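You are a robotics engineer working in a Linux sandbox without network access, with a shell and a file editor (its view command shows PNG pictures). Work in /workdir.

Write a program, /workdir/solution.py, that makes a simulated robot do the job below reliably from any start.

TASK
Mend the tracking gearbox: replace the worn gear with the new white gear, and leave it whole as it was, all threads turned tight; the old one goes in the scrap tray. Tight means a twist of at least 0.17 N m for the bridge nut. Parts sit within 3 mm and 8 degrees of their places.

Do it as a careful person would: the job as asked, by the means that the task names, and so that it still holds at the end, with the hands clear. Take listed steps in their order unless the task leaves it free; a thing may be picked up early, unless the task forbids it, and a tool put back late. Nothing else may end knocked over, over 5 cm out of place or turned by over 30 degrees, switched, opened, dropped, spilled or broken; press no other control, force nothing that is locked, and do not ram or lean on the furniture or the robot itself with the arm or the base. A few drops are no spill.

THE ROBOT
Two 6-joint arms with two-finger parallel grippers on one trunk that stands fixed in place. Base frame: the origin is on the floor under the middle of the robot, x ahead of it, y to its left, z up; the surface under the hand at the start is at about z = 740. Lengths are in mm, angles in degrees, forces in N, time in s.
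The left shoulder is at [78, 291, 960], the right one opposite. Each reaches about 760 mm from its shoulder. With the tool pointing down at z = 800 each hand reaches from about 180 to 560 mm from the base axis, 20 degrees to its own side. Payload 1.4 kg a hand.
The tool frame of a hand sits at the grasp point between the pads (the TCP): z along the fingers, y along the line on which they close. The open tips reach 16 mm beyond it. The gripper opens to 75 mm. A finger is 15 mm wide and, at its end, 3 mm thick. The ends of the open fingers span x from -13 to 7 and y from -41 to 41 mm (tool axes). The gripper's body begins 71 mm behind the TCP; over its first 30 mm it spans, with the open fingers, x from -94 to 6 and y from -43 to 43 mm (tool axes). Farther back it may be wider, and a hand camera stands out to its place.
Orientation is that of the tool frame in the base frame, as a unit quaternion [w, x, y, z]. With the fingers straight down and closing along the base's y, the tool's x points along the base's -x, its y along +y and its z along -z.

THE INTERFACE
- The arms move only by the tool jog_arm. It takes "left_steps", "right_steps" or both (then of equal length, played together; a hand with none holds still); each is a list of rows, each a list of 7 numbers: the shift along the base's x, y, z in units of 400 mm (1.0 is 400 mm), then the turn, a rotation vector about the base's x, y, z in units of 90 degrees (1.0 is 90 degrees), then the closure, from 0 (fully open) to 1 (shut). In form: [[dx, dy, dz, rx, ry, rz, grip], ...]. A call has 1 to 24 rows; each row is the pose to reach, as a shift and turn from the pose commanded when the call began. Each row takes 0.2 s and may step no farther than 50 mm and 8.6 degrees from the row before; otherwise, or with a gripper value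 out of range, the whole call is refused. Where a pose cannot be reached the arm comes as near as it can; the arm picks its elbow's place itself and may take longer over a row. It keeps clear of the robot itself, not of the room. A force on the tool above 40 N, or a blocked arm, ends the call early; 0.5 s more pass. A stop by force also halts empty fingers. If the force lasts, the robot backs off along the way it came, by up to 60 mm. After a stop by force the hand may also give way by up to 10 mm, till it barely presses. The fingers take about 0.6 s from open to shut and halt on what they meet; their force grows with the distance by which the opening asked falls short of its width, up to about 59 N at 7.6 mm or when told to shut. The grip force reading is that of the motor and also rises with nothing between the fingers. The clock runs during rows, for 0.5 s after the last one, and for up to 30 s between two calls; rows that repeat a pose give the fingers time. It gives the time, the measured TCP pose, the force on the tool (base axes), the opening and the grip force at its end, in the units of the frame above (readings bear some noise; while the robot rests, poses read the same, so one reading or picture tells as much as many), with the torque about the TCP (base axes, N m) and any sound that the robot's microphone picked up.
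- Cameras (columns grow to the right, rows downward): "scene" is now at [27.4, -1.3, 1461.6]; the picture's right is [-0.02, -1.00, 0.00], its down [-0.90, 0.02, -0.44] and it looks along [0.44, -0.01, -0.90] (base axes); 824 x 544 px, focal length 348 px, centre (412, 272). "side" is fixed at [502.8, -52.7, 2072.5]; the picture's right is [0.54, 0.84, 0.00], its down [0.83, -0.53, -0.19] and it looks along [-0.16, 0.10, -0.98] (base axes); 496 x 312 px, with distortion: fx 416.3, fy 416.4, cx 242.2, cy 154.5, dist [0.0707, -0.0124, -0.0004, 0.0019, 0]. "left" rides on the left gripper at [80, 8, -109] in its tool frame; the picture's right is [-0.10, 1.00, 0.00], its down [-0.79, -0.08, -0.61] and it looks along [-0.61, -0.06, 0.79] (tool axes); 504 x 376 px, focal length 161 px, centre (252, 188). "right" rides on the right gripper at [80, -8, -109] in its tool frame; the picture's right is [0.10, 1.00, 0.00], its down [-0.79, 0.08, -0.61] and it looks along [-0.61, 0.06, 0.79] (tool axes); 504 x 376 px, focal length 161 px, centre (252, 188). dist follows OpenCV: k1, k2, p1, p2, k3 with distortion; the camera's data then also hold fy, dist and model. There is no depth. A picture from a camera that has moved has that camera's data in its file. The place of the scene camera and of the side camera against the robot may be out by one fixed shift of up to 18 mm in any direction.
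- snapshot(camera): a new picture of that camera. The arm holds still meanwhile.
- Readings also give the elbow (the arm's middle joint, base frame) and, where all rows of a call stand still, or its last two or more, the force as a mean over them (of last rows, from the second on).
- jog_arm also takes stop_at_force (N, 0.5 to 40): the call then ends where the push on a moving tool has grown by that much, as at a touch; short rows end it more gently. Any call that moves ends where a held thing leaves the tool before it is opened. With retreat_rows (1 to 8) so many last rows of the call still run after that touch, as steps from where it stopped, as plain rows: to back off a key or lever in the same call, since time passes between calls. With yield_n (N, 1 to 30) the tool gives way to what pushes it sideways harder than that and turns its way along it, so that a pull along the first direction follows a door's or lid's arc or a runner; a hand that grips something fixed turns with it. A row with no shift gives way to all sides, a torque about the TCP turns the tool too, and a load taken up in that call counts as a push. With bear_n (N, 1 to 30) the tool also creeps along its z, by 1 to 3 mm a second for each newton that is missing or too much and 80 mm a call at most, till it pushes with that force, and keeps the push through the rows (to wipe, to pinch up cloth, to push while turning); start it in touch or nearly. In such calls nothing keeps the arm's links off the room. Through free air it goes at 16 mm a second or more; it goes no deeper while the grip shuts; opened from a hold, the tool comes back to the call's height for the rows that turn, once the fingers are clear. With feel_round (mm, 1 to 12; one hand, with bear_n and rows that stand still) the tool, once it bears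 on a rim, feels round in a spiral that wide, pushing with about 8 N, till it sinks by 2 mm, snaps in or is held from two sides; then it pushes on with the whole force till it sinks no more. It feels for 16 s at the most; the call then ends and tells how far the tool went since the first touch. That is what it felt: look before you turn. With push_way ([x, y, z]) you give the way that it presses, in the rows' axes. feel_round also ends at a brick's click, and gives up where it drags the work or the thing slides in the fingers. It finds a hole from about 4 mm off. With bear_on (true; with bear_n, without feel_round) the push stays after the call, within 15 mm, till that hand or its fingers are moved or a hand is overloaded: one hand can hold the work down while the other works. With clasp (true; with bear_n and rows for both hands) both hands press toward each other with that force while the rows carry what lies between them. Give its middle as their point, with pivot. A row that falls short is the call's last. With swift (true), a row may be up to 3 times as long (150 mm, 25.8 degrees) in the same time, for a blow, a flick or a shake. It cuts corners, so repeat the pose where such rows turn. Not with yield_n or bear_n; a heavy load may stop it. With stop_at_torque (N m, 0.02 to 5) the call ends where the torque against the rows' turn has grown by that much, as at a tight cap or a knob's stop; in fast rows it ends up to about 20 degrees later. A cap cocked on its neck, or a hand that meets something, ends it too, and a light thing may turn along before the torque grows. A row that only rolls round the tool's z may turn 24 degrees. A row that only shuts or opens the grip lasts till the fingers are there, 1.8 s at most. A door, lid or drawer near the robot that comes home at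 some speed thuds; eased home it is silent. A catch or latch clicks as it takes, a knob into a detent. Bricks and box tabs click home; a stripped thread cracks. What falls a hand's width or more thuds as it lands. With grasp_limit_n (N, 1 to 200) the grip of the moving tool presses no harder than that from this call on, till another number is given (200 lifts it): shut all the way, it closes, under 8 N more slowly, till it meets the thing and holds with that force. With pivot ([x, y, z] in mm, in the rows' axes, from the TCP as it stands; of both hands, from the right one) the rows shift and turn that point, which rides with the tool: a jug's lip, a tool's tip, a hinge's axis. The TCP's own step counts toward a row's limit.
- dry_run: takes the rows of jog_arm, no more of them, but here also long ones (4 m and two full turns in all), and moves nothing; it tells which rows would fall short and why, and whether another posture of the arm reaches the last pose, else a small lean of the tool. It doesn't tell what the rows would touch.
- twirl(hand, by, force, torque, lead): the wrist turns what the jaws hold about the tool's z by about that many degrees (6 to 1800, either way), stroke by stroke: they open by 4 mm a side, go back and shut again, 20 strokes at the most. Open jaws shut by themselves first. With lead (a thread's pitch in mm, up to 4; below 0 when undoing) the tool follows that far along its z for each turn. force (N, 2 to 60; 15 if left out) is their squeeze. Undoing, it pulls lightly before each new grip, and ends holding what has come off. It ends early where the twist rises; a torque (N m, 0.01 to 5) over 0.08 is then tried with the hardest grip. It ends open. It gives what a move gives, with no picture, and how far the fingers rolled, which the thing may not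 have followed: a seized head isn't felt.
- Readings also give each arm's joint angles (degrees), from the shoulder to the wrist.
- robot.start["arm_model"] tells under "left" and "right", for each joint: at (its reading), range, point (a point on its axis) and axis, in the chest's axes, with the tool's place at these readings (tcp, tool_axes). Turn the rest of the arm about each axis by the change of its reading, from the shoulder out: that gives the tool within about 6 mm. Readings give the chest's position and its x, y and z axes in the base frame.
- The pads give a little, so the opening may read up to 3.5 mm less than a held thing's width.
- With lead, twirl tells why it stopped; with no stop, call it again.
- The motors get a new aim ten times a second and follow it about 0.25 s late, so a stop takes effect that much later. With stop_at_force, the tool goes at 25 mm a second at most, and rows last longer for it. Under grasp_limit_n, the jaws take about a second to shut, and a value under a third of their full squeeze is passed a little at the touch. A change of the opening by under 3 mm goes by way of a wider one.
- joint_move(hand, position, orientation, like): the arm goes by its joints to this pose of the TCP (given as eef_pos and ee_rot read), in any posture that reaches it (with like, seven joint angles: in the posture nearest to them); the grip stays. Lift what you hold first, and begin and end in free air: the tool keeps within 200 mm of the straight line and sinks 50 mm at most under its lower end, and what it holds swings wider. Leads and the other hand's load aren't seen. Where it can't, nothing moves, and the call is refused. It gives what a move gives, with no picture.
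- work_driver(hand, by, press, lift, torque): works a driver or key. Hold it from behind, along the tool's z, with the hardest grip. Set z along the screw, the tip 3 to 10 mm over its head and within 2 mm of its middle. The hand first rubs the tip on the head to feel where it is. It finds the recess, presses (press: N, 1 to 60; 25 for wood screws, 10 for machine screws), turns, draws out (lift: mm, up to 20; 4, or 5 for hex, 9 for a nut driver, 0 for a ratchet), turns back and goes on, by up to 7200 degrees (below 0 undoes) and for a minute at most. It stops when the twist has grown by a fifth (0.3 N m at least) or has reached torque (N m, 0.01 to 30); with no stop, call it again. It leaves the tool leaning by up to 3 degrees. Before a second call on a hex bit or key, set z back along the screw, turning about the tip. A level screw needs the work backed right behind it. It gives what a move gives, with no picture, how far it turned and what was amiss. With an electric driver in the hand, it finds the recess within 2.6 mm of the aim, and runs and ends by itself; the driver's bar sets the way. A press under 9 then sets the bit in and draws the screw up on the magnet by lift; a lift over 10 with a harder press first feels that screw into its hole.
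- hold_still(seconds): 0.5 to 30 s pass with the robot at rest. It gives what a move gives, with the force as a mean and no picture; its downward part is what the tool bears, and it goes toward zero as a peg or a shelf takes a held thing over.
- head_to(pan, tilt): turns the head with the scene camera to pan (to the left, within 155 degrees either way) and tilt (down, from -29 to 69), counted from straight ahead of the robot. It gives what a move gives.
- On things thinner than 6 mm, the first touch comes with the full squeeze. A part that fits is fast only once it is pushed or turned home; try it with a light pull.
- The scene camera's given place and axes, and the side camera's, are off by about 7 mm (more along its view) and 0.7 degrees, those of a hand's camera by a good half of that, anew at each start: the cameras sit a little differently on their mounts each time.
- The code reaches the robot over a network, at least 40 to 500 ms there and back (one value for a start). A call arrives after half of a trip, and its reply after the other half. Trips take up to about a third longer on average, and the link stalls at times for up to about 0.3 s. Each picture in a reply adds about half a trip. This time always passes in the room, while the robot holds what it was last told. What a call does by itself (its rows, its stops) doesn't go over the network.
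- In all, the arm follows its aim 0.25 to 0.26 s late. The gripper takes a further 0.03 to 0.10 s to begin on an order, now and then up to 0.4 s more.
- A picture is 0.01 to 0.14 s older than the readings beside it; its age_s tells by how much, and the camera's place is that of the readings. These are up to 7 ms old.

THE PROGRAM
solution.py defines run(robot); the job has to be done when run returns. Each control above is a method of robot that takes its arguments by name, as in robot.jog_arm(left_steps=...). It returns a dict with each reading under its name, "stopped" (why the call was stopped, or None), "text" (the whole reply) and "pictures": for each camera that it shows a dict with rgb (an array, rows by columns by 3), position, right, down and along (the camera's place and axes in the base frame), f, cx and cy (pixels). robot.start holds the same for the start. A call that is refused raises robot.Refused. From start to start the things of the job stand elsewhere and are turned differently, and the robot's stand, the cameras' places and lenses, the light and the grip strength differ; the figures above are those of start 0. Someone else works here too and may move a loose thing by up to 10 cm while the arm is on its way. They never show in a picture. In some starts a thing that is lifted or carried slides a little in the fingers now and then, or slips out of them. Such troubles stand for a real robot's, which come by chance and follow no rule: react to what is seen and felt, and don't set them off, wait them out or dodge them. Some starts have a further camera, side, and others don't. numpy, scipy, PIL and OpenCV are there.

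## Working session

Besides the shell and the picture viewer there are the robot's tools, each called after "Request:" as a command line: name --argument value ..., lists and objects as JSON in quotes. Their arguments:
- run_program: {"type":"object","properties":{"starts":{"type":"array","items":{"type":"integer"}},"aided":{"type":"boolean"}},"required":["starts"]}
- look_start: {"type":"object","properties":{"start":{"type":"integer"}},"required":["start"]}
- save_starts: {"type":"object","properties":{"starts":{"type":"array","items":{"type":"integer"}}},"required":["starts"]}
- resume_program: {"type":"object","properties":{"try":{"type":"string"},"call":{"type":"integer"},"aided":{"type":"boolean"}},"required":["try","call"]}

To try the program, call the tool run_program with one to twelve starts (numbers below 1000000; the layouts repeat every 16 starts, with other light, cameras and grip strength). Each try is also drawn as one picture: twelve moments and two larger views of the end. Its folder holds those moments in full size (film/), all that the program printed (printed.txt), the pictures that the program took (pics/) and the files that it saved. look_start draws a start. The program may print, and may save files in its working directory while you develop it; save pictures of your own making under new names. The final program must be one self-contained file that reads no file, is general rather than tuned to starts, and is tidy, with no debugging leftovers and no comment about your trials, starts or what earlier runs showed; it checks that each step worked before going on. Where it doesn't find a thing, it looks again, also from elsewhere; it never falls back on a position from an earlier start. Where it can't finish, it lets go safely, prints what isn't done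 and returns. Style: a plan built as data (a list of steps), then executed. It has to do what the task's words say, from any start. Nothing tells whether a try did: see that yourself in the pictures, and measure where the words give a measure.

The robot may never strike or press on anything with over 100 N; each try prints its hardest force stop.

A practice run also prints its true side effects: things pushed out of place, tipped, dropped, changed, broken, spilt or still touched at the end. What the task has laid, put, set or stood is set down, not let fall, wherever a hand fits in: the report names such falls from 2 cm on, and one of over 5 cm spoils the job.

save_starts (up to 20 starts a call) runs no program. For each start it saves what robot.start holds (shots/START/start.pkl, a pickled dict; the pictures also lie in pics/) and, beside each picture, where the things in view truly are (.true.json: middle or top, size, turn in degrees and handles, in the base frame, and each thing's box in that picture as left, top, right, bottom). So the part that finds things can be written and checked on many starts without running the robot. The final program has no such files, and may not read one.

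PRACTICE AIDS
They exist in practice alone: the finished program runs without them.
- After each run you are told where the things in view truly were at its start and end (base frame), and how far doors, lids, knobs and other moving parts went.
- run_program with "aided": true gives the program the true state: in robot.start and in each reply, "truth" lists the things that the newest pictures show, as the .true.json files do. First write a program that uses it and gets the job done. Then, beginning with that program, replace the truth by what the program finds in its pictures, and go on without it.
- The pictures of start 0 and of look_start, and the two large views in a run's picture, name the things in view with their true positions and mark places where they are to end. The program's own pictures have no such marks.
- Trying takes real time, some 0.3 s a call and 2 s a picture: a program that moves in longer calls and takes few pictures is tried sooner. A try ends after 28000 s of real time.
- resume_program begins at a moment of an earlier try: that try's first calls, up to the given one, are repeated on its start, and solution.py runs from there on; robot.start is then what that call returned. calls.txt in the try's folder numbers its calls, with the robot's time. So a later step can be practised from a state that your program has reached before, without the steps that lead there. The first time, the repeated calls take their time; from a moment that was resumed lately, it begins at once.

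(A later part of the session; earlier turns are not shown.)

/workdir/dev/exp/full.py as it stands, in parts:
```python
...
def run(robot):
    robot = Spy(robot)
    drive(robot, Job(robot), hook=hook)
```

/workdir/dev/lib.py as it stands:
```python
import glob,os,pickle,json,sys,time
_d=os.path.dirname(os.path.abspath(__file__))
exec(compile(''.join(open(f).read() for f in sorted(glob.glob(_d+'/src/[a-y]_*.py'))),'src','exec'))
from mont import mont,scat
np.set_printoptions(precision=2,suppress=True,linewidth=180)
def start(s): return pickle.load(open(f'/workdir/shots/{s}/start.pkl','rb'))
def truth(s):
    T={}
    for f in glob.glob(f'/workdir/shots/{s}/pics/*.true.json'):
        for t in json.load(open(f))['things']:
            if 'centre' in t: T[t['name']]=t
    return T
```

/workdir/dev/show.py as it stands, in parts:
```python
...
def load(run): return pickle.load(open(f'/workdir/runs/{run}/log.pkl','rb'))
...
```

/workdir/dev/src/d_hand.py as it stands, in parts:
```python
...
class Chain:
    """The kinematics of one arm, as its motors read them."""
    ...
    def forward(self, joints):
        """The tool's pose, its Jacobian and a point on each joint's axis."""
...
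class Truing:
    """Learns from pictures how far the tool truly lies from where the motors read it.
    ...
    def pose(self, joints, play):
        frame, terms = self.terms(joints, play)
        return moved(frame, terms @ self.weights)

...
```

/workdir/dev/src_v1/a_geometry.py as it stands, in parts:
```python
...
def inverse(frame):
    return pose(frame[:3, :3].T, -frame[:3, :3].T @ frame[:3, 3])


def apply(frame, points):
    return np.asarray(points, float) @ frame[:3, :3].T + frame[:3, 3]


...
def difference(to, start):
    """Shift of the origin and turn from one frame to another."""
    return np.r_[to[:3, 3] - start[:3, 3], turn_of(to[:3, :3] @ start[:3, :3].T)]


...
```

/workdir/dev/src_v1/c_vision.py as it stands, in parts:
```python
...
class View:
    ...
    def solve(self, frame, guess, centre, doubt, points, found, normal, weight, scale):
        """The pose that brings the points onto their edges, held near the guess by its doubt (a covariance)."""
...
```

```bash
cd /workdir; grep -h NOTE runs/012_*/trace.txt | cut -d' ' -f6- | cut -c1-200 | sed 's/row [0-9]*/row N/' | sort | uniq -c | sort -rn | head -20; echo; grep -h ' hold ' runs/012_*/trace.txt | awk '{ if ($6<0.55 || $5<12) print }' | grep -v plate | cut -c1-200 | head -20
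```

```text
     43 stopped in row N (left hand): the torque grew by the amount asked; the commanded pose is now the measured one
     19 stopped in row N (right hand): the torque grew by the amount asked; the commanded pose is now the measured one
      3 left hand out of reach, approached as far as the arm can: row N (row 1: the arm would meet the robot's body; short by 12.0 mm and 1.0 degrees)
      2 right hand out of reach, approached as far as the arm can: row N (row 1: the arm would meet the robot's body; short by 9.0 mm and 0.0 degrees)
      2 right hand out of reach, approached as far as the arm can: row N (row 1: the arm would meet the robot's body; short by 11.0 mm and 1.0 degrees)
      1 right hand out of reach, approached as far as the arm can: row N (row 3: the arm would meet the robot's body; short by 7.0 mm and 1.0 degrees)
      1 right hand out of reach, approached as far as the arm can: row N (row 3: the arm would meet the robot's body; short by 10.0 mm and 1.0 degrees)
      1 right hand out of reach, approached as far as the arm can: row N (row 2: the arm would meet the robot's body; short by 9.0 mm and 0.0 degrees)
      1 right hand out of reach, approached as far as the arm can: row N (row 1: the arm would meet the robot's body; short by 8.0 mm and 0.0 degrees)
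      1 right hand out of reach, approached as far as the arm can: row N (row 1: the arm would meet the robot's body; short by 12.0 mm and 1.0 degrees)
      1 left hand out of reach, approached as far as the arm can: row N (row 4: the arm would meet the robot's body; short by 3.0 mm and 0.0 degrees)

  54 hold right nut 18 0.53 [ 0.9 -0.1  0.1 -0.  -0.   0. ] R gap 23.2 Fz 2 Mz 0.00 | true [ -82 -161   40] yaw -148 tilt 0 err [-0.3  1.2 -1.4] mytilt 0.6
  170 hold worn gear 10 0.62 [-0.2 -0.  -0.  -0.   0.   0. ] L gap 17.6 Fz -3 Mz -0.01 | true [  0  24 124] yaw -88 tilt 1 err [-0.1  0.2  0.2] mytilt 0.3
  170 hold worn gear 28 0.51 [ 0.2 -0.1 -0.  -0.  -0.   0. ] R gap 17.5 Fz -2 Mz 0.03 | true [ -2  23 119] yaw -86 tilt 1 err [ 1.2 -0.3  0.1] mytilt 1.1
  172 hold worn gear 39 0.51 [ 0.4 -0.2 -0.1 -0.  -0.   0. ] R gap 17.5 Fz 0 Mz 0.03 | true [  54 -232   73] yaw -121 tilt 0 err [-1.   1.6  0.1] mytilt 0.2
  203 hold blue gear 47 0.49 [-1.1  0.2  0.3  0.   0.6 -0. ] R gap 17.3 Fz -1 Mz -0.01 | true [  97 -120  119] yaw -122 tilt 0 err [ 0.5  1.  -0.7] mytilt 0.7
  339 hold right nut 18 0.5 [-0.3  0.  -0.  -0.   0.   0. ] R gap 23.8 Fz 1 Mz 0.01 | true [  -2 -106  102] yaw -80 tilt 0 err [ 1.   0.3 -0.1] mytilt 0.2
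  121 hold right nut 17 0.44 [ 1.9  0.   0.2  0.  -0.   0. ] R gap 23.8 Fz 2 Mz -0.03 | true [-102 -285   25] yaw -112 tilt 1 err [-5.   6.5 13. ] mytilt 0.4
  126 hold right nut 16 0.42 [ 1.9 -0.   0.2 -0.  -0.   0. ] R gap 23.8 Fz 2 Mz -0.03 | true [-101 -288   24] yaw -112 tilt 1 err [-5.  7. 12.] mytilt 0.3
  170 hold worn gear 21 0.39 [ 0.8 -0.1  0.1 -0.  -0.1  0. ] R gap 17.2 Fz -2 Mz 0.03 | true [ -1  23 120] yaw -86 tilt 0 err [-0.3  0.5 -0.2] mytilt 0.4
  57 hold right nut 19 0.5 [ 0.1 -0.   0.  -0.  -0.   0. ] R gap 23.8 Fz 1 Mz 0.03 | true [ -79 -160   38] yaw -150 tilt 1 err [-1.5  0.7 -0.1] mytilt 0.3
  173 hold worn gear 17 0.37 [ 0.7  0.1 -0.1  0.   0.  -0. ] R gap 17.5 Fz -2 Mz 0.00 | true [  0  23 124] yaw -85 tilt 1 err [0.1 0.9 0.2] mytilt 0.6
  206 hold white gear 47 0.48 [ 1.5 -0.2 -0.3  0.  -0.2 -0. ] R gap 17.5 Fz -3 Mz 0.00 | true [ -90 -263  120] yaw -131 tilt 0 err [1.1 2.2 0.5] mytilt 0.5
  181 hold worn gear 30 0.53 [ 0.9 -0.2  0.1 -0.1 -0.1  0. ] R gap 17.0 Fz 1 Mz -0.09 | true [  55 -232   75] yaw -97 tilt 1 err [-3.5  0.6 -1.6] mytilt 0.3
  183 hold worn gear 37 0.45 [ 0.5 -0.2 -0.1 -0.1 -0.2  0.1] R gap 17.0 Fz 2 Mz -0.03 | true [  51 -230   46] yaw -97 tilt 1 err [-1.1 -1.6 -0.6] mytilt 0.4
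  223 hold blue gear 49 0.52 [-1.  -0.1  0.4 -0.1  0.5  0. ] L gap 17.3 Fz -1 Mz 0.03 | true [-95 239 126] yaw -57 tilt 0 err [-3.3  2.5 -1.9] mytilt 1.0
  375 hold right nut 21 0.54 [-0.2  0.  -0.1  0.  -0.1 -0. ] R gap 23.8 Fz -2 Mz 0.00 | true [-106 -242  127] yaw -168 tilt 0 err [ 2.6 -0.1  0.7] mytilt 0.3
  94 hold right nut 12 0.36 [-1.1 -0.  -0.1  0.  -0.  -0. ] L gap 23.8 Fz -2 Mz 0.00 | true [  -1 -106  128] yaw 139 tilt 1 err [ 0.1  1.5 -1.2] mytilt 1.1
  96 hold right nut 14 0.42 [-1.1  0.  -0.1  0.  -0.1 -0. ] L gap 23.8 Fz 2 Mz 0.03 | true [-107  -38   35] yaw 90 tilt 1 err [ 0.8 -1.4 -0.7] mytilt 0.8
  209 hold worn gear 0 0.0 [ 0.  0. -0. -0. -0. -0.] L gap 17.3 Fz -3 Mz 0.04 | true [  0  24 120] yaw -88 tilt 0 err [-0.5  0.5 -0.1] mytilt 0.5
  211 hold worn gear 0 0.0 [-0.4 -0.  -0.  -0.   0.   0. ] L gap 17.3 Fz 1 Mz -0.03 | true [ -45 -284   73] yaw -116 tilt 0 err [-2.  -0.7  0.8] mytilt 0.3
```

```bash
cd /workdir; echo == 4; head -30 runs/012_start4/trace.txt | cut -c1-200; grep -n -B4 -A3 -m1 'TROUBLE put' runs/012_start4/trace.txt | cut -c1-200; echo == 9;  grep -n -B5 -m1 'TROUBLE put' runs/012_start9/trace.txt | cut -c1-200; echo == 11; cut -c1-190 runs/012_start11/trace.txt | head -125
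```

```text
== 4
  3 confirm tray True 90 0.96 L gap 74.9 Fz 1 Mz 0.03 | true [  55 -230   12] yaw -90 tilt 0 err [ 0.5 -0.5  0.2] mytilt 0.1
  3 confirm white gear True 111 0.98 L gap 74.9 Fz 1 Mz 0.03 | true [-121   57    9] yaw 148 tilt 0 err [0.1 0.2 0. ] mytilt 0.1
MARK 0 find the gearbox: call 3, sim 5 s, real 8 s
  5 true  355 0.79 [ -0.4 -13.8  -1.5  -2.7   0.3   5.9] R gap 74.9 Fz -2 Mz 0.02 | chassis moved [0. 0. 0.] yaw 0 tilt 0
  7 true  399 0.82 [ 2.7 -1.8 -2.4 -0.5 -1.2 -0.5] R gap 74.9 Fz -0 Mz -0.01 | chassis moved [0. 0. 0.] yaw 0 tilt 0
  9 true  429 0.83 [-3.3  0.5  0.2 -1.1 -0.1 -0. ] R gap 74.9 Fz -1 Mz 0.03 | chassis moved [0. 0. 0.] yaw 0 tilt 0
  11 true  444 0.85 [ 0.7  1.1 -1.1 -0.1  0.4  0.4] R gap 74.9 Fz 2 Mz -0.03 | chassis moved [0. 0. 0.] yaw 0 tilt 0
  13 true  337 0.79 [ 1.4 -0.1  0.3 -0.1 -0.2 -0.1] R gap 74.9 Fz 2 Mz 0.02 | chassis moved [0. 0. 0.] yaw 0 tilt 0
TROUBLE undo the right nut the right hand cannot reach that far
MARK trouble 1: call 13, sim 26 s, real 36 s
  17 review  401 0.83 [-0.  -0.1 -0.  -0.   0.  -0. ] L gap 74.9 Fz 1 Mz 0.03 | chassis moved [0. 0. 0.] yaw 0 tilt 0
  17 confirm white gear True 111 0.97 L gap 74.9 Fz 1 Mz 0.03 | true [-121   57    9] yaw 148 tilt 0 err [-0.   0.1 -0. ] mytilt 0.1
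  17 confirm tray True 91 0.97 L gap 74.9 Fz 1 Mz 0.03 | true [  55 -230   12] yaw -90 tilt 0 err [ 0.4 -0.4  0.3] mytilt 0.1
TROUBLE undo the right nut the right hand cannot reach that far
MARK trouble 1: call 17, sim 32 s, real 46 s
  21 review  402 0.83 [-0. -0.  0. -0.  0. -0.] L gap 74.9 Fz 1 Mz 0.03 | chassis moved [0. 0. 0.] yaw 0 tilt 0
  21 confirm white gear True 111 0.97 L gap 74.9 Fz 1 Mz 0.03 | true [-121   57    9] yaw 148 tilt 0 err [-0.   0.1 -0. ] mytilt 0.1
  21 confirm tray True 90 0.96 L gap 74.9 Fz 1 Mz 0.03 | true [  55 -230   12] yaw -90 tilt 0 err [ 0.4 -0.4  0.3] mytilt 0.1
TROUBLE undo the right nut the right hand cannot reach that far
MARK trouble 1: call 21, sim 37 s, real 53 s
  25 review  399 0.83 [-0. -0.  0. -0.  0. -0.] L gap 74.9 Fz 1 Mz 0.03 | chassis moved [0. 0. 0.] yaw 0 tilt 0
  25 confirm white gear True 111 0.97 L gap 74.9 Fz 1 Mz 0.03 | true [-121   57    9] yaw 148 tilt 0 err [ 0.   0.1 -0. ] mytilt 0.1
  25 confirm tray True 90 0.96 L gap 74.9 Fz 1 Mz 0.03 | true [  55 -230   12] yaw -90 tilt 0 err [ 0.4 -0.4  0.3] mytilt 0.1
  27 true  322 0.8 [ 1.7  0.3  1.1  0.3 -0.2  0. ] R gap 74.9 Fz -2 Mz -0.02 | chassis moved [0. 0. 0.] yaw 0 tilt 0
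  29 true  367 0.89 [ 1.3  0.1  0.2 -0.1  0.  -0.2] R gap 74.9 Fz 0 Mz 0.05 | chassis moved [0. 0. 0.] yaw 0 tilt 0
  31 true  286 0.86 [ 0.2  0.   0.4 -0.1 -0.2 -0.2] R gap 38.0 Fz 0 Mz -0.01 | chassis moved [0. 0. 0.] yaw 0 tilt 0
  31 reach right nut [ -0.3  -0.1 -40.    0.    0.2   0.1] R gap 38.0 Fz 0 Mz -0.01 | true [   0 -105   84] yaw -90 tilt 0 err [ 0.  -0.   0.4] mytilt 0.0
  33 true  293 0.89 [-1.   0.3 -0.3 -0.   0.2  0. ] R gap 38.0 Fz 1 Mz -0.06 | chassis moved [0. 0. 0.] yaw 0 tilt 0
  33 reach right nut [ 1.4 -0.1  1.9  0.2 -0.3 -0.1] R gap 38.0 Fz 1 Mz -0.06 | true [   0 -105   84] yaw -90 tilt 0 err [ 0.  -0.   0.4] mytilt 0.0
  34 stroke right nut 0.42 True R gap 23.9 Fz 0 Mz -0.04 | true [   0 -105   85] yaw 60 tilt 0 err [ 0.  -0.  -0.2] mytilt 0.0
162-  193 confirm white gear True 111 0.98 L gap 31.7 Fz 1 Mz 0.07 | true [-122   57    9] yaw 148 tilt 0 err [ 0.4 -0.1 -0. ] mytilt 0.1
163-  193 confirm tray True 89 0.95 L gap 31.7 Fz 1 Mz 0.07 | true [  54 -230   12] yaw -90 tilt 0 err [ 0.7 -0.5  0.3] mytilt 0.1
164-  195 true  307 0.62 [ 0.7  1.  -0.1  0.3  0.4 -0.7] L gap 31.7 Fz 2 Mz -0.03 | chassis moved [1. 0. 0.] yaw 0 tilt 0
165-  195 reach worn gear [  0.7  -0.  -35.9  -0.4  -0.5   0.5] L gap 31.7 Fz 2 Mz -0.03 | true [ 0 24 42] yaw -86 tilt 0 err [-0.  0.  0.] mytilt 0.0
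166:TROUBLE put the worn gear in the scrap tray the gearbox is not where it was
167-MARK trouble 8: call 197, sim 339 s, real 709 s
168-  201 review  378 0.85 [ 0.8  0.1  0.  -0.  -0.1 -0.1] L gap 45.5 Fz 2 Mz -0.07 | chassis moved [1. 0. 0.] yaw 0 tilt 0
169-  201 confirm left nut True 53 0.88 L gap 45.5 Fz 2 Mz -0.07 | true [ -91 -260    7] yaw 63 tilt 0 err [-0.1 -0.6  0.4] mytilt 0.0
== 9
173-  201 reach blue gear [  2.5   2.  -36.1  -0.    0.3   0.2] L gap 31.2 Fz 2 Mz 0.00 | true [-73 239   9] yaw -71 tilt 0 err [ 3.6  0.4 -0. ] mytilt 0.3
174-  203 confirm blue gear False 51 0.55 L gap 31.2 Fz 4 Mz 0.02 | true [-73 239   9] yaw -71 tilt 0 err [ 3.6  0.4 -0. ] mytilt 0.3
175-  203 confirm blue gear False 50 0.55 L gap 31.2 Fz 4 Mz 0.02 | true [-73 239   9] yaw -71 tilt 0 err [ 3.6  0.4 -0. ] mytilt 0.3
176-  203 confirm blue gear False 0 0.0 L gap 31.2 Fz 4 Mz 0.02 | true [-73 239   9] yaw -71 tilt 0 err [ 3.6  0.4 -0. ] mytilt 0.3
177-  203 confirm blue gear False 0 0.0 L gap 31.2 Fz 4 Mz 0.02 | true [-73 239   9] yaw -71 tilt 0 err [ 3.6  0.4 -0. ] mytilt 0.3
178:TROUBLE put the blue gear back the blue gear is not where it was
== 11
  3 confirm tray True 92 0.98 L gap 75.1 Fz 2 Mz 0.00 | true [  20 -213   12] yaw 148 tilt 0 err [-0.4 -0.5  0.2] mytilt 0.0
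  3 confirm white gear True 102 1.0 L gap 75.1 Fz 2 Mz 0.00 | true [-133 -131    8] yaw -90 tilt 20 err [-0.2  0.4  0.7] mytilt 18.3
MARK 0 find the gearbox: call 3, sim 5 s, real 10 s
  5 true  381 0.81 [ -5.8 -26.9   5.9  -3.2   2.9  -1.5] R gap 75.1 Fz -3 Mz 0.03 | chassis moved [0. 0. 0.] yaw 0 tilt 0
  7 true  402 0.81 [-0.3 -2.4 -5.1 -0.3  1.3 -0.3] R gap 75.1 Fz 2 Mz -0.04 | chassis moved [0. 0. 0.] yaw 0 tilt 0
  9 true  454 0.84 [-2.7  1.6 -0.   0.3 -0.3  0.2] R gap 75.1 Fz -3 Mz 0.04 | chassis moved [0. 0. 0.] yaw 0 tilt 0
  11 true  388 0.82 [-1.1 -0.9  2.   0.3  0.1  0.3] R gap 75.1 Fz -3 Mz 0.00 | chassis moved [0. 0. 0.] yaw 0 tilt 0
  13 true  437 0.82 [ 3.4  3.1  1.   0.2 -0.2  0. ] R gap 75.1 Fz -1 Mz -0.06 | chassis moved [0. 0. 0.] yaw 0 tilt 0
  15 true  287 0.88 [-3.6 -2.7 -6.6 -0.4  0.1 -0.2] R gap 38.0 Fz 2 Mz 0.03 | chassis moved [0. 0. 0.] yaw 0 tilt 0
  15 reach right nut [  3.3   2.8 -31.3   1.3  -0.6   0.2] R gap 38.0 Fz 2 Mz 0.03 | true [   0 -105   84] yaw -90 tilt 0 err [ 0.  -0.   0.4] mytilt 0.0
  17 true  238 0.74 [3.8 2.2 3.6 0.9 0.1 0.8] R gap 38.0 Fz 1 Mz -0.02 | chassis moved [0. 0. 0.] yaw 0 tilt 0
  17 reach right nut [-5.6 -3.5 -7.2 -0.  -0.1 -0.4] R gap 38.0 Fz 1 Mz -0.02 | true [   0 -105   84] yaw -90 tilt 0 err [ 0.  -0.   0.4] mytilt 0.0
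  19 true  277 0.88 [ 0.9 -0.7  0.6  0.1 -0.3 -0.2] R gap 38.0 Fz 1 Mz 0.01 | chassis moved [0. 0. 0.] yaw 0 tilt 0
  19 reach right nut [-0.4  0.5  0.5  0.3 -0.1  0.3] R gap 38.0 Fz 1 Mz 0.01 | true [   0 -105   84] yaw -90 tilt 0 err [ 0.  -0.   0.4] mytilt 0.0
  20 stroke right nut 0.39 True R gap 23.4 Fz 0 Mz -0.08 | true [   0 -105   85] yaw 51 tilt 0 err [ 0.  -0.  -0.2] mytilt 0.0
  22 true  281 0.87 [-2.1 -1.8 -2.7 -0.5  0.6  0.1] R gap 37.4 Fz -2 Mz 0.05 | chassis moved [0. 0. 0.] yaw 0 tilt 0
  23 stroke right nut 0.78 True R gap 23.8 Fz -1 Mz -0.03 | true [   0 -105   85] yaw -168 tilt 0 err [ 0.  -0.   0.2] mytilt 0.0
  25 true  246 0.78 [-2.6 -1.5 -3.6 -0.5  0.7  0.1] R gap 37.6 Fz -2 Mz 0.05 | chassis moved [0. 0. 0.] yaw 0 tilt 0
  26 stroke right nut 1.17 True R gap 23.6 Fz 0 Mz -0.08 | true [   0 -105   86] yaw -29 tilt 0 err [ 0.  -0.  -0.4] mytilt 0.0
  28 true  285 0.88 [-3.  -1.6 -5.3 -0.7  0.9 -0.2] R gap 37.6 Fz -2 Mz 0.06 | chassis moved [0. 0. 0.] yaw 0 tilt 0
  29 stroke right nut 1.56 True R gap 23.2 Fz 1 Mz -0.06 | true [   1 -105   86] yaw 111 tilt 0 err [-1. -0. -0.] mytilt 0.0
  31 true  277 0.88 [-2.5 -1.6 -7.  -0.9  1.4 -0.1] R gap 37.3 Fz -2 Mz 0.04 | chassis moved [0. 0. 0.] yaw 0 tilt 0
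  32 stroke right nut 1.95 True R gap 23.0 Fz 2 Mz -0.08 | true [   1 -105   86] yaw -127 tilt 0 err [-1.  -0.   0.3] mytilt 0.0
  34 true  273 0.88 [-1.1 -1.3 -9.4 -1.2  1.6 -0.2] R gap 37.1 Fz -1 Mz -0.02 | chassis moved [0. 0. 0.] yaw 0 tilt 0
  35 stroke right nut 2.34 True R gap 23.2 Fz -0 Mz -0.07 | true [   1 -105   87] yaw -7 tilt 0 err [-1.  -0.  -0.3] mytilt 0.0
  37 true  266 0.84 [-1.8  2.9 -5.6 -0.7  1.4 -0.1] R gap 37.3 Fz -2 Mz 0.03 | chassis moved [1. 0. 0.] yaw 0 tilt 0
  38 stroke right nut 2.73 True R gap 0.0 Fz -1 Mz -0.06 | true [   0 -105   87] yaw -31 tilt 0 err [ 0.  -0.   0.1] mytilt 0.0
TROUBLE undo the right nut the right nut is not between the fingers
MARK trouble 1: call 38, sim 75 s, real 156 s
  42 review  388 0.79 [ 0.5  0.   0.  -0.   0.   0.1] L gap 75.1 Fz 2 Mz 0.00 | chassis moved [1. 0. 0.] yaw 0 tilt 0
  42 confirm white gear True 94 1.0 L gap 75.1 Fz 2 Mz 0.00 | true [-134 -131    8] yaw -90 tilt 20 err [0.1 0.8 0.3] mytilt 20.8
  42 confirm tray True 92 0.98 L gap 75.1 Fz 2 Mz 0.00 | true [  19 -213   12] yaw 148 tilt 0 err [-0.7 -0.5  0.3] mytilt 0.1
  48 true  277 0.82 [11.7  2.7  4.8  0.9 -0.7 -0.2] R gap 37.1 Fz -0 Mz 0.02 | chassis moved [1. 0. 0.] yaw 0 tilt 0
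  48 reach right nut [-10.3  -3.3 -39.6   0.3  -0.5   0.4] R gap 37.1 Fz -0 Mz 0.02 | true [   0 -105   87] yaw -31 tilt 0 err [ 0.  -0.   0.1] mytilt 0.0
  50 true  301 0.91 [ 1.5  0.9  2.2  0.3 -0.5  0.4] R gap 37.1 Fz 7 Mz -0.04 | chassis moved [1. 0. 0.] yaw 0 tilt 0
  50 reach right nut [-10.6  -6.4 -13.   -1.    2.2   0. ] R gap 37.1 Fz 7 Mz -0.04 | true [   0 -105   87] yaw -31 tilt 0 err [ 0.  -0.   0.1] mytilt 0.0
  52 true  297 0.88 [-1.2 -0.2 -0.6 -0.  -0.2  0.2] R gap 36.9 Fz 4 Mz 0.01 | chassis moved [1. 0. 0.] yaw 0 tilt 0
  52 reach right nut [-10.2  -6.2 -13.6  -1.4   3.2  -0.4] R gap 36.9 Fz 4 Mz 0.01 | true [   0 -105   87] yaw -31 tilt 0 err [ 0.  -0.   0.1] mytilt 0.0
  54 true  255 0.75 [ 1.5 -1.1  4.8  0.7 -0.3 -0.1] R gap 36.7 Fz 5 Mz 0.04 | chassis moved [1. 0. 0.] yaw 0 tilt 0
  54 reach right nut [-10.2  -5.8 -12.5  -1.4   3.    0.2] R gap 36.7 Fz 5 Mz 0.04 | true [   0 -105   87] yaw -31 tilt 0 err [ 0.  -0.   0.1] mytilt 0.0
  56 stroke right nut 3.06 True R gap 0.0 Fz 4 Mz -0.08 | true [   0 -105   87] yaw -27 tilt 0 err [ 0.  -0.   0.5] mytilt 0.0
TROUBLE undo the right nut the right nut is not between the fingers
MARK trouble 1: call 56, sim 104 s, real 211 s
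  60 review  391 0.79 [ 0.3 -0.1  0.  -0.   0.   0.1] L gap 75.1 Fz 2 Mz 0.00 | chassis moved [0. 0. 0.] yaw 0 tilt 0
  60 confirm white gear True 94 1.0 L gap 75.1 Fz 2 Mz 0.00 | true [-133 -131    8] yaw -90 tilt 20 err [-0.3  0.7 -0. ] mytilt 21.1
  60 confirm tray True 93 0.99 L gap 75.1 Fz 2 Mz 0.00 | true [  20 -213   12] yaw 148 tilt 0 err [-1.1 -0.3  0.3] mytilt 0.1
  62 true  321 0.85 [-1.5  0.3 -2.5 -0.7 -0.1  0.5] R gap 14.0 Fz 1 Mz -0.04 | chassis moved [0. 0. 0.] yaw 0 tilt 0
  64 true  447 0.85 [-0.  -0.3 -2.  -0.1 -0.1  0.3] R gap 14.0 Fz -0 Mz 0.07 | chassis moved [0. 0. 0.] yaw 0 tilt 0
  66 true  287 0.87 [-0.9 -0.2  1.2  0.5 -0.3 -0. ] R gap 37.1 Fz -0 Mz 0.05 | chassis moved [0. 0. 0.] yaw 0 tilt 0
  66 reach right nut [  3.3   0.8 -36.8  -0.   -0.7   0.3] R gap 37.1 Fz -0 Mz 0.05 | true [   1 -105   87] yaw -22 tilt 0 err [-1.  -0.   0.5] mytilt 0.0
  68 true  279 0.88 [-0.6 -0.3  0.3 -0.1 -0.3  0. ] R gap 36.9 Fz 3 Mz -0.01 | chassis moved [0. 0. 0.] yaw 0 tilt 0
  68 reach right nut [ 3.5  0.8  4.2  0.7 -1.3 -0.4] R gap 36.9 Fz 3 Mz -0.01 | true [   1 -105   87] yaw -22 tilt 0 err [-1.  -0.   0.5] mytilt 0.0
  70 true  274 0.87 [-0.2  1.3  0.2  0.  -0.3 -0.1] R gap 37.1 Fz -1 Mz 0.04 | chassis moved [0. 0. 0.] yaw 0 tilt 0
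  70 reach right nut [ 3.2  0.7  4.2  0.3 -0.8  0.2] R gap 37.1 Fz -1 Mz 0.04 | true [   1 -105   87] yaw -22 tilt 0 err [-1.  -0.   0.5] mytilt 0.0
  72 true  275 0.86 [ 1.9  2.2  3.6  0.4 -0.6  0.2] R gap 37.1 Fz -1 Mz -0.02 | chassis moved [0. 0. 0.] yaw 0 tilt 0
  72 reach right nut [-3.7 -3.  -3.4 -0.5  0.7 -0. ] R gap 37.1 Fz -1 Mz -0.02 | true [   1 -105   87] yaw -22 tilt 0 err [-1.  -0.   0.5] mytilt 0.0
  74 stroke right nut 3.42 True R gap 23.6 Fz -0 Mz -0.11 | true [   0 -105   87] yaw 107 tilt 0 err [ 0.  -0.   0.8] mytilt 0.0
  76 true  283 0.87 [-1.4 -0.9  3.   0.1 -0.3 -0. ] R gap 37.4 Fz -2 Mz 0.02 | chassis moved [0. 0. 0.] yaw 0 tilt 0
  77 stroke right nut 3.78 True R gap 23.8 Fz -0 Mz -0.10 | true [   1 -105   87] yaw -123 tilt 0 err [-1.  -0.   1.2] mytilt 0.0
  79 true  290 0.88 [ 1.   0.6  4.6  0.3 -0.5 -0.2] R gap 37.8 Fz -1 Mz 0.07 | chassis moved [0. 0. 0.] yaw 0 tilt 0
  80 stroke right nut 4.15 True R gap 23.6 Fz -0 Mz -0.06 | true [   1 -105   88] yaw 8 tilt 0 err [-1.  -0.   0.5] mytilt 0.0
  82 true  294 0.88 [-1.2  0.   2.6  0.1 -0.3  0. ] R gap 37.4 Fz -2 Mz 0.08 | chassis moved [0. 0. 0.] yaw 0 tilt 0
  83 stroke right nut 4.51 True R gap 23.4 Fz 2 Mz -0.12 | true [   1 -105   88] yaw 138 tilt 0 err [-1.  -0.   0.9] mytilt 0.0
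  85 true  303 0.91 [ 0.9  0.4  4.8  0.4 -0.7 -0. ] R gap 37.4 Fz -1 Mz 0.03 | chassis moved [0. 0. 0.] yaw 0 tilt 0
  86 stroke right nut 4.86 True R gap 23.8 Fz 0 Mz -0.08 | true [   1 -105   88] yaw -93 tilt 0 err [-1.  -0.   1.3] mytilt 0.0
  88 true  290 0.9 [-2.6 -0.5  2.4  0.1 -0.2 -0.1] R gap 37.8 Fz -1 Mz 0.06 | chassis moved [0. 0. 0.] yaw 0 tilt 0
  89 stroke right nut 5.23 True R gap 23.4 Fz 1 Mz -0.07 | true [   1 -105   89] yaw 38 tilt 0 err [-1.  -0.   0.6] mytilt 0.0
  91 true  301 0.91 [-1.7 -0.5  1.3 -0.  -0.   0.1] R gap 37.4 Fz -3 Mz 0.10 | chassis moved [0. 0. 0.] yaw 0 tilt 0
  92 stroke right nut 5.59 True R gap 23.0 Fz -0 Mz -0.07 | true [   1 -105   89] yaw 164 tilt 0 err [-1. -0.  1.] mytilt 0.0
  94 true  297 0.89 [-0.9 -0.3  1.1 -0.  -0.1 -0.1] R gap 37.1 Fz -2 Mz 0.06 | chassis moved [0. 0. 0.] yaw 0 tilt 0
  95 stroke right nut 5.95 True R gap 23.8 Fz -0 Mz -0.07 | true [   0 -105   90] yaw -65 tilt 0 err [ 0.  -0.   0.3] mytilt 0.0
  97 true  255 0.78 [ 2.1  1.3  4.9  0.5 -0.3  0.4] R gap 37.6 Fz -0 Mz 0.04 | chassis moved [1. 0. 0.] yaw 0 tilt 0
  98 stroke right nut 6.31 True R gap 23.6 Fz 2 Mz -0.13 | true [   0 -105   90] yaw 65 tilt 0 err [ 0.  -0.   0.4] mytilt 0.0
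  99 pull right nut 4.29 R gap 23.6 Fz -7 Mz 0.04 | true [   0 -105   90] yaw 66 tilt 0 err [ 0.  -0.   0.4] mytilt 0.0
  101 true  306 0.92 [ 0.5  0.7  4.   0.3 -0.7 -0.3] R gap 37.4 Fz -2 Mz 0.06 | chassis moved [1. 0. 0.] yaw 0 tilt 0
  102 stroke right nut 6.67 True R gap 23.2 Fz -1 Mz -0.12 | true [   0 -105   90] yaw -165 tilt 0 err [ 0.  -0.   0.4] mytilt 0.0
  103 pull right nut 1.5 R gap 23.2 Fz -5 Mz 0.01 | true [   0 -105   90] yaw -165 tilt 0 err [ 0.  -0.   0.4] mytilt 0.0
  105 true  291 0.9 [-2.7 -0.4  0.3  0.  -0.1  0.2] R gap 37.3 Fz 0 Mz 0.05 | chassis moved [1. 0. 0.] yaw 0 tilt 0
  106 stroke right nut 7.03 True R gap 23.8 Fz 0 Mz -0.10 | true [   0 -105   90] yaw -35 tilt 0 err [ 0.  -0.   0.4] mytilt 0.0
  107 pull right nut 18.08 R gap 23.8 Fz -2 Mz -0.01 | true [   1 -104  106] yaw -35 tilt 0 err [ -1.   -1.  -15.6] mytilt 0.0
  109 hold right nut 24 0.67 [ 1.8 -0.   0.2 -0.   0.1  0. ] R gap 23.8 Fz -0 Mz 0.02 | true [   2 -104  124] yaw -35 tilt 0 err [-1.1 -2.4 -1.3] mytilt 0.2
  109 true  359 0.91 [ 0.8 -0.2  2.9  0.2 -0.4 -0.1] R gap 23.8 Fz -0 Mz 0.02 | chassis moved [1. 0. 0.] yaw 0 tilt 0
MARK 1 undo the right nut: call 109, sim 193 s, real 403 s
  111 hold right nut 30 0.75 [ 2.  -0.   0.2  0.  -0.  -0. ] R gap 23.8 Fz 2 Mz 0.03 | true [ -97 -182   23] yaw -97 tilt 1 err [-0.4  1.6 12.6] mytilt 0.8
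  112 down right nut 9.42 R gap 23.8 Fz 10 Mz 0.00 | true [ -91 -179    8] yaw -98 tilt 0 err [-1.2  1.3  8.8] mytilt 0.5
TROUBLE lay the right nut aside something is in the way of the right nut
MARK trouble 2: call 112, sim 202 s, real 422 s
  114 review  365 0.81 [ 0.6 -0.2  0.2 -0.   0.   0.4] R gap 23.8 Fz 1 Mz 0.01 | chassis moved [1. 0. 0.] yaw 0 tilt 0
  114 confirm white gear True 97 1.0 R gap 23.8 Fz 1 Mz 0.01 | true [-134 -131    8] yaw -90 tilt 20 err [-0.3  1.7 -0.5] mytilt 20.3
  114 confirm tray True 90 0.96 R gap 23.8 Fz 1 Mz 0.01 | true [  19 -213   12] yaw 148 tilt 0 err [-1.8 -0.4  0.3] mytilt 0.1
  116 hold right nut 20 0.56 [ 2.  -0.   0.2 -0.  -0.   0. ] R gap 23.8 Fz 1 Mz 0.02 | true [-103 -287   23] yaw -112 tilt 1 err [-5.4  7.5 12. ] mytilt 0.4
  117 down right nut 9.98 R gap 23.8 Fz 14 Mz -0.04 | true [-102 -287    8] yaw -112 tilt 1 err [-4.9  6.6  9.4] mytilt 0.1
TROUBLE lay the right nut aside something is in the way of the right nut
MARK trouble 2: call 117, sim 214 s, real 447 s
  119 review  358 0.8 [ 0.6 -0.2  0.1 -0.   0.   0.4] R gap 23.8 Fz -1 Mz 0.05 | chassis moved [1. 0. 0.] yaw 0 tilt 0
  119 confirm white gear True 97 1.0 R gap 23.8 Fz -1 Mz 0.05 | true [-134 -131    8] yaw -90 tilt 20 err [ 0.   1.6 -0.8] mytilt 20.0
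  119 confirm tray True 90 0.96 R gap 23.8 Fz -1 Mz 0.05 | true [  19 -213   12] yaw 148 tilt 0 err [-1.6 -0.3  0.3] mytilt 0.1
  121 hold right nut 17 0.44 [ 1.9  0.   0.2  0.  -0.   0. ] R gap 23.8 Fz 2 Mz -0.03 | true [-102 -285   25] yaw -112 tilt 1 err [-5.   6.5 13. ] mytilt 0.4
  122 down right nut 9.9 R gap 23.8 Fz 13 Mz -0.05 | true [-100 -285    8] yaw -111 tilt 1 err [-4.6  5.6  9.3] mytilt 0.2
TROUBLE lay the right nut aside something is in the way of the right nut
MARK trouble 2: call 122, sim 225 s, real 475 s
  124 review  354 0.79 [ 0.6 -0.2  0.1 -0.   0.   0.3] R gap 23.8 Fz 0 Mz 0.03 | chassis moved [1. 0. 0.] yaw 0 tilt 0
  124 confirm white gear True 97 1.0 R gap 23.8 Fz 0 Mz 0.03 | true [-134 -131    8] yaw -90 tilt 20 err [ 0.3  1.4 -1.1] mytilt 19.8
  124 confirm tray True 93 0.99 R gap 23.8 Fz 0 Mz 0.03 | true [  19 -213   12] yaw 148 tilt 0 err [-1.4 -0.2  0.3] mytilt 0.1
  126 hold right nut 16 0.42 [ 1.9 -0.   0.2 -0.  -0.   0. ] R gap 23.8 Fz 2 Mz -0.03 | true [-101 -288   24] yaw -112 tilt 1 err [-5.  7. 12.] mytilt 0.3
  127 down right nut 9.47 R gap 23.8 Fz 12 Mz 0.02 | true [ -96 -287    8] yaw -112 tilt 1 err [-5.3  6.   8.9] mytilt 0.7
TROUBLE lay the right nut aside something is in the way of the right nut
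MARK trouble 2: call 127, sim 237 s, real 498 s
```

```bash
cd /workdir/dev; cat > looks.py <<'EOF'
from show import *
def states(run):
    fs=sorted(glob.glob(f'/workdir/runs/{run}/state_*.pkl'),key=lambda f:int(f.split('_')[-1][:-4])); return [pickle.load(open(f,'rb')) for f in fs]
def looks(run):
    """per hand: list of dict(call, joints, seen, info, hist)"""
    L=load(run); st,hs,_,_=states(run)[-1]; s=int(run.split('start')[1])
    out={}
    for h in hs:
        side=h['side']; ch=Chain.__new__(Chain); ch.__dict__.update(h['_chain']); rows=[]; last=None; hist=[]
        fits={}
        for f in L['fits']:
            if f['solids'][0][1]=='dark' and f['matched']>=100 and f['share']>.55: fits[f['pic']]=f
        for n,name,kw,r in L['log']:
            if side+'_joint angles' in r:
                q=np.radians(r[side+'_joint angles'])[Chain.JOINTS]; fr,J,_=ch.forward(q); R_=J[:3]
                q=q+R_.T@np.linalg.solve(R_@R_.T+1e4*np.eye(3),np.array(r[side+'_eef_pos'])-fr[:3,3]); last=(q,r,kw); hist.append((n,q))
            if name=='snapshot' and kw['camera']==side and n in fits:
                T=[t for t in r.get('truth') or [] if t['name']=='gearbox chassis']
                seen=st['gearbox']@inverse(fits[n]['frame'])@inverse(h['mount'])
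                rows.append(dict(call=n,q=last[0],r=last[1],kw=last[2],seen=seen,matched=fits[n]['matched'],chassis=T[0]['centre'] if T else None,hist=list(hist[-4:])))
        out[side]=(ch,rows)
    return out
if __name__=='__main__':
    ch,rows=looks(sys.argv[1])[sys.argv[2]]
    e0=None; tr=Truing(ch)
    for r in rows[:int(sys.argv[3])]:
        fr,J,_=ch.forward(r['q']); e=difference(r['seen'],fr)
        dq=np.degrees(np.linalg.solve(J,e))
        print(r['call'],'q',np.degrees(r['q']).round(0),'err',np.r_[e[:3],np.degrees(e[3:])].round(1),'as joints',dq.round(2),'F',r['r'][sys.argv[2]+'_force'])
EOF
python3 looks.py 012_start11 right 40
```

```text
5 q [33. 55. 39. 75. 94. 23.] err [ -5.8 -26.9   5.9  -3.2   2.9  -1.5] as joints [-1.87 -0.38 -0.76  5.29  0.99 -0.57] F [-10.7, -7.2, -2.7]
7 q [ 36.  49.  54.  50.  80. -18.] err [ -5.3 -29.9  -1.5  -3.6   3.9  -1.9] as joints [-2.04 -0.29 -0.71  6.33  0.49 -0.37] F [10.7, 7.0, 2.1]
9 q [ 35.  58.  34.  73. 106.  57.] err [ -7.4 -26.    3.   -2.9   2.6  -1.2] as joints [-1.56 -2.25  3.    2.9   0.76 -0.63] F [-11.6, -7.1, -2.9]
11 q [ 26.  59.  38.  71.  65. -72.] err [ -9.5 -26.9   3.9  -3.3   3.9  -1.1] as joints [-1.8   0.59 -2.86  7.6   1.09 -0.97] F [-7.9, -2.9, -3.1]
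13 q [30. 45. 66. 41. 90.  1.] err [ -6.7 -27.1   0.8  -2.7   3.6  -1.7] as joints [-2.03 -0.5  -0.64  5.63  0.34 -0.54] F [-3.5, -0.9, -1.2]
15 q [ 33.  63.  30.  77. 113.  73.] err [ -9.2 -30.9  -2.6  -3.4   3.   -1.6] as joints [-1.86 -4.74  9.45 -0.56  1.14 -0.52] F [9.7, 6.5, 1.6]
17 q [ 33.  62.  38.  69. 112.  72.] err [ -7.2 -26.6   2.5  -2.7   3.1  -0.6] as joints [-1.82 -1.83  2.46  2.92  0.33 -1.36] F [4.0, 3.2, 1.0]
19 q [ 33.  60.  44.  66. 112.  73.] err [ -6.  -26.8   2.5  -3.1   2.7  -1.3] as joints [-1.73 -1.21  1.33  3.57  1.   -0.68] F [7.9, 6.7, 0.7]
22 q [ 33.  59.  45.  66. 112.  73.] err [ -5.4 -29.4   1.7  -3.3   3.   -1.4] as joints [-2.   -1.04  1.14  3.84  0.95 -0.89] F [-10.5, -7.7, -1.5]
25 q [ 33.  59.  44.  66. 112.  73.] err [ -8.  -30.7  -0.6  -3.5   3.3  -1.3] as joints [-1.96 -1.51  2.49  3.41  0.96 -0.87] F [-9.1, -8.0, -1.5]
28 q [ 33.  60.  41.  67. 112.  73.] err [-11.  -32.2  -3.9  -3.9   3.8  -1.6] as joints [-1.87 -1.95  3.97  3.09  1.08 -0.5 ] F [-9.9, -7.2, -1.6]
31 q [ 33.  61.  39.  67. 112.  73.] err [-14.5 -34.2  -7.7  -4.3   4.5  -1.5] as joints [-1.85 -2.58  5.84  2.63  1.01 -0.58] F [-10.7, -7.8, -1.6]
34 q [ 33.  63.  34.  70. 112.  73.] err [-17.  -35.9 -13.2  -4.8   5.   -1.6] as joints [-1.81 -3.57  8.95  1.24  1.14 -0.55] F [-9.8, -7.8, -0.8]
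37 q [ 33.  64.  32.  71. 113.  73.] err [-20.1 -33.3 -13.4  -4.6   5.3  -1.4] as joints [-1.46 -4.55 10.89  0.48  0.95 -0.29] F [-9.7, -7.8, -1.5]
48 q [ 33.  62.  30.  73. 111.  62.] err [ -8.3 -29.8   0.4  -2.8   3.3  -1.6] as joints [-2.   -3.2   5.42  1.84  0.46 -0.55] F [-0.6, -1.3, -0.3]
50 q [ 33.  55.  50.  57. 111.  62.] err [ -4.3 -27.5   4.   -2.7   2.5  -1.8] as joints [-1.92 -1.19  0.63  4.02  0.8  -0.39] F [9.4, 6.4, 6.7]
52 q [ 33.  53.  53.  55. 111.  61.] err [ -5.  -27.1   3.1  -2.8   2.7  -1.8] as joints [-1.84 -1.06  0.47  4.26  0.81 -0.32] F [0.5, 0.1, 4.3]
54 q [ 33.  53.  53.  55. 111.  62.] err [ -4.8 -26.8   3.4  -2.5   3.   -1.4] as joints [-1.99 -0.86  0.    4.5   0.24 -0.81] F [2.8, 1.9, 4.9]
62 q [ 27.  49.  56.  57.  70. -61.] err [ -8.4 -28.2   2.5  -3.4   3.8  -1.8] as joints [-1.89 -0.13 -1.61  6.84  1.29 -0.54] F [-3.8, -1.4, 0.6]
64 q [30. 44. 69. 40. 92.  5.] err [ -7.  -27.7   2.2  -2.9   3.5  -1.9] as joints [-2.02 -0.74 -0.45  5.66  0.56 -0.44] F [-3.9, -1.9, -0.4]
66 q [ 33.  60.  34.  76. 112.  73.] err [ -6.2 -29.3   2.4  -2.9   3.   -1.4] as joints [-2.04 -2.07  3.    2.81  0.66 -0.88] F [0.3, -0.8, -0.3]
68 q [ 33.  60.  43.  67. 112.  72.] err [ -6.  -28.5   3.4  -3.1   2.7  -1.7] as joints [-1.85 -1.5   1.78  3.55  1.1  -0.36] F [9.9, 6.8, 3.4]
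70 q [ 33.  59.  45.  66. 112.  73.] err [ -6.4 -26.4   3.8  -3.1   2.7  -1.4] as joints [-1.66 -1.2   1.08  3.88  1.09 -0.47] F [-3.8, -3.2, -1.4]
72 q [ 33.  59.  44.  65. 112.  73.] err [ -6.4 -26.1   2.7  -3.    2.8  -1.3] as joints [-1.67 -1.06  0.9   3.94  0.84 -0.59] F [-0.5, -1.1, -1.4]
76 q [ 33.  58.  46.  65. 112.  73.] err [ -6.8 -28.8   2.1  -3.2   2.9  -1.5] as joints [-1.87 -1.34  1.59  3.74  1.01 -0.63] F [-9.7, -7.7, -1.9]
79 q [ 33.  59.  45.  66. 112.  73.] err [ -5.  -28.2   3.7  -3.1   2.7  -1.7] as joints [-1.9  -1.1   0.82  4.04  1.03 -0.46] F [-10.1, -8.6, -1.0]
82 q [ 33.  58.  46.  65. 112.  73.] err [ -5.7 -28.4   2.6  -3.2   2.9  -1.5] as joints [-1.88 -1.05  0.93  4.04  1.01 -0.61] F [-9.3, -6.6, -2.1]
85 q [ 33.  58.  45.  65. 112.  73.] err [ -4.2 -28.1   4.5  -2.9   2.5  -1.6] as joints [-1.94 -1.28  0.99  3.74  1.   -0.63] F [-9.8, -7.4, -0.9]
88 q [ 33.  58.  46.  65. 112.  73.] err [ -6.2 -28.8   3.2  -3.2   2.9  -1.6] as joints [-1.89 -1.26  1.22  4.    1.   -0.51] F [-8.6, -7.5, -0.9]
91 q [ 34.  58.  45.  66. 112.  73.] err [ -6.9 -29.4   1.9  -3.3   3.   -1.5] as joints [-1.89 -1.41  1.77  3.74  1.02 -0.61] F [-9.8, -8.2, -2.9]
94 q [ 33.  58.  44.  66. 112.  73.] err [ -7.3 -29.6   1.3  -3.3   3.   -1.7] as joints [-1.89 -1.51  2.06  3.63  1.03 -0.44] F [-10.4, -7.8, -2.2]
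97 q [ 33.  59.  42.  66. 112.  73.] err [ -5.2 -28.4   3.8  -2.8   2.9  -1.3] as joints [-2.02 -1.2   0.9   3.97  0.6  -0.94] F [-9.8, -7.9, -0.4]
101 q [ 34.  58.  45.  65. 112.  73.] err [ -3.9 -28.    5.2  -2.9   2.4  -1.9] as joints [-1.94 -1.24  0.77  3.92  1.08 -0.33] F [-9.7, -7.8, -1.9]
105 q [ 33.  58.  46.  65. 112.  73.] err [ -6.1 -28.5   2.2  -3.2   2.9  -1.6] as joints [-1.88 -1.2   1.32  3.8   1.   -0.57] F [-3.1, -2.3, 0.1]
109 q [ 26.  54.  44.  64.  68. -61.] err [ -9.2 -28.7   1.5  -2.9   3.9  -1.9] as joints [-2.03 -0.56 -0.37  5.87  0.85 -0.47] F [-1.0, 0.1, -0.1]
```

```bash
cd /workdir/dev; cat > t14.py <<'EOF'
from looks import *
run,side=sys.argv[1:3]
L=load(run); prev=None; k=0
for n,name,kw,r in L['log']:
    if name=='snapshot' and kw['camera']==side:
        p=r['pictures'][side]
        if k==0: print([x for x in r if x!='truth'],[x for x in p])
        k+=1
        q=prev[side+'_ee_rot']; T=pose(Rotation.from_quat([*q[1:],q[0]]).as_matrix(),prev[side+'_eef_pos'])
        print(n,'t',prev['time'],r.get('time'),'age',p.get('age_s'),'cam in tool',apply(inverse(T),p['position']).round(1),np.array(prev[side+'_eef_pos']),np.array(prev[side+'_joint angles']))
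        if k>int(sys.argv[3]): break
    elif 'time' in r: prev=r
EOF
python3 t14.py 012_start11 right 18
```

```text
['stopped', 'taken', 'pictures'] ['position', 'right', 'down', 'along', 'f', 'cx', 'cy', 'age_s', 'rgb']
5 t 11.3 None age 0.105 cam in tool [  78.4   -7.6 -110.4] [468.  -28.6 908.3] [33.1 55.   0.  39.3 75.  94.3 22.9]
7 t 14.4 None age 0.083 cam in tool [  80.1   -8.7 -109. ] [492.9  31.8 902.1] [ 36.   49.3   0.   53.9  49.6  80.5 -18.3]
9 t 18.6 None age 0.108 cam in tool [  79.2   -7.5 -110. ] [501.8  -3.5 908.4] [ 35.   58.    0.   34.3  72.5 106.1  57. ]
11 t 24.3 None age 0.096 cam in tool [  79.5   -9.  -111.1] [525.4 -41.6 885.2] [ 25.7  58.8   0.   38.4  71.3  65.5 -71.9]
13 t 28.1 None age 0.098 cam in tool [  80.1   -8.2 -109.4] [519.7 -34.7 883.8] [29.9 45.   0.  65.7 41.4 89.9  1. ]
15 t 31.6 None age 0.102 cam in tool [  81.1   -8.6 -105.2] [518.5 -27.5 887.9] [ 33.4  62.9   0.   29.5  77.4 112.5  72.9]
17 t 34.0 None age 0.1 cam in tool [  79.8   -8.4 -108.7] [525.1 -25.3 859.9] [ 33.   62.1   0.   37.5  69.  111.9  72.4]
19 t 35.5 None age 0.081 cam in tool [  79.8   -8.  -108.7] [518.7 -29.1 851.7] [ 33.2  59.5   0.   44.3  65.6 112.3  73.3]
22 t 41.1 None age 0.093 cam in tool [  80.    -8.9 -108. ] [517.2 -27.6 854.1] [ 33.3  59.    0.   44.7  65.5 112.1  73.1]
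25 t 47.2 None age 0.112 cam in tool [  80.7   -9.9 -107.7] [517.8 -26.2 854.6] [ 33.3  59.3   0.   44.   65.8 111.8  73.3]
28 t 53.0 None age 0.107 cam in tool [  80.9  -10.2 -107.5] [521.1 -23.3 858.2] [ 33.5  60.4   0.   41.2  67.  112.1  73.1]
31 t 59.4 None age 0.083 cam in tool [  80.7  -10.2 -108.5] [528.  -22.6 862. ] [ 33.2  61.4   0.   38.7  67.4 112.4  72.9]
34 t 65.8 None age 0.105 cam in tool [  81.9  -11.2 -106.1] [532.  -21.2 866.8] [ 33.1  63.1   0.   34.3  69.8 112.4  72.9]
37 t 72.0 None age 0.104 cam in tool [  82.8   -8.2 -112.1] [534.6 -21.2 868.3] [ 33.2  64.1   0.   32.1  70.8 113.   73. ]
44 t 86.9 None age 0.086 cam in tool [  80.2   -8.8 -109.8] [535.4 -37.4 892.5] [ 26.2  58.    0.   38.6  67.   68.4 -61.2]
46 t 90.2 None age 0.091 cam in tool [  80.    -8.5 -109.2] [530.2 -33.4 881.6] [29.6 48.   0.  60.8 43.5 90.2  0.3]
48 t 93.5 None age 0.095 cam in tool [  79.1   -8.1 -109.4] [529.  -23.7 897.8] [ 32.9  61.8   0.   29.9  72.9 110.7  61.8]
50 t 96.2 None age 0.106 cam in tool [  78.9   -7.  -109.8] [526.1 -22.6 866.8] [ 33.2  55.    0.   50.2  57.2 110.8  61.6]
52 t 97.9 None age 0.097 cam in tool [  79.5   -7.9 -109.2] [526.5 -23.1 867.9] [ 33.2  53.4   0.   53.2  54.7 110.9  61.3]
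```

```bash
cd /workdir/dev; python3 show.py 012_start11 19 22 28 31 34 37 -s 1 -c 3
```

```text
[3, 5, 7, 9, 11, 13, 15, 17, 19, 22, 25, 28, 31, 34, 37, 42, 44, 46, 48, 50, 52, 54, 60, 62, 64, 66, 68, 70, 72, 76, 79, 82, 85, 88, 91, 94, 97, 101, 105, 109, 111, 114, 116, 119, 121, 124, 126]
19 dark 277 0.88
22 dark 281 0.87
28 dark 55 0.17
28 dark 285 0.88
31 dark 47 0.14
31 dark 277 0.88
34 dark 60 0.18
34 dark 273 0.88
37 dark 111 0.34
37 dark 266 0.84
```

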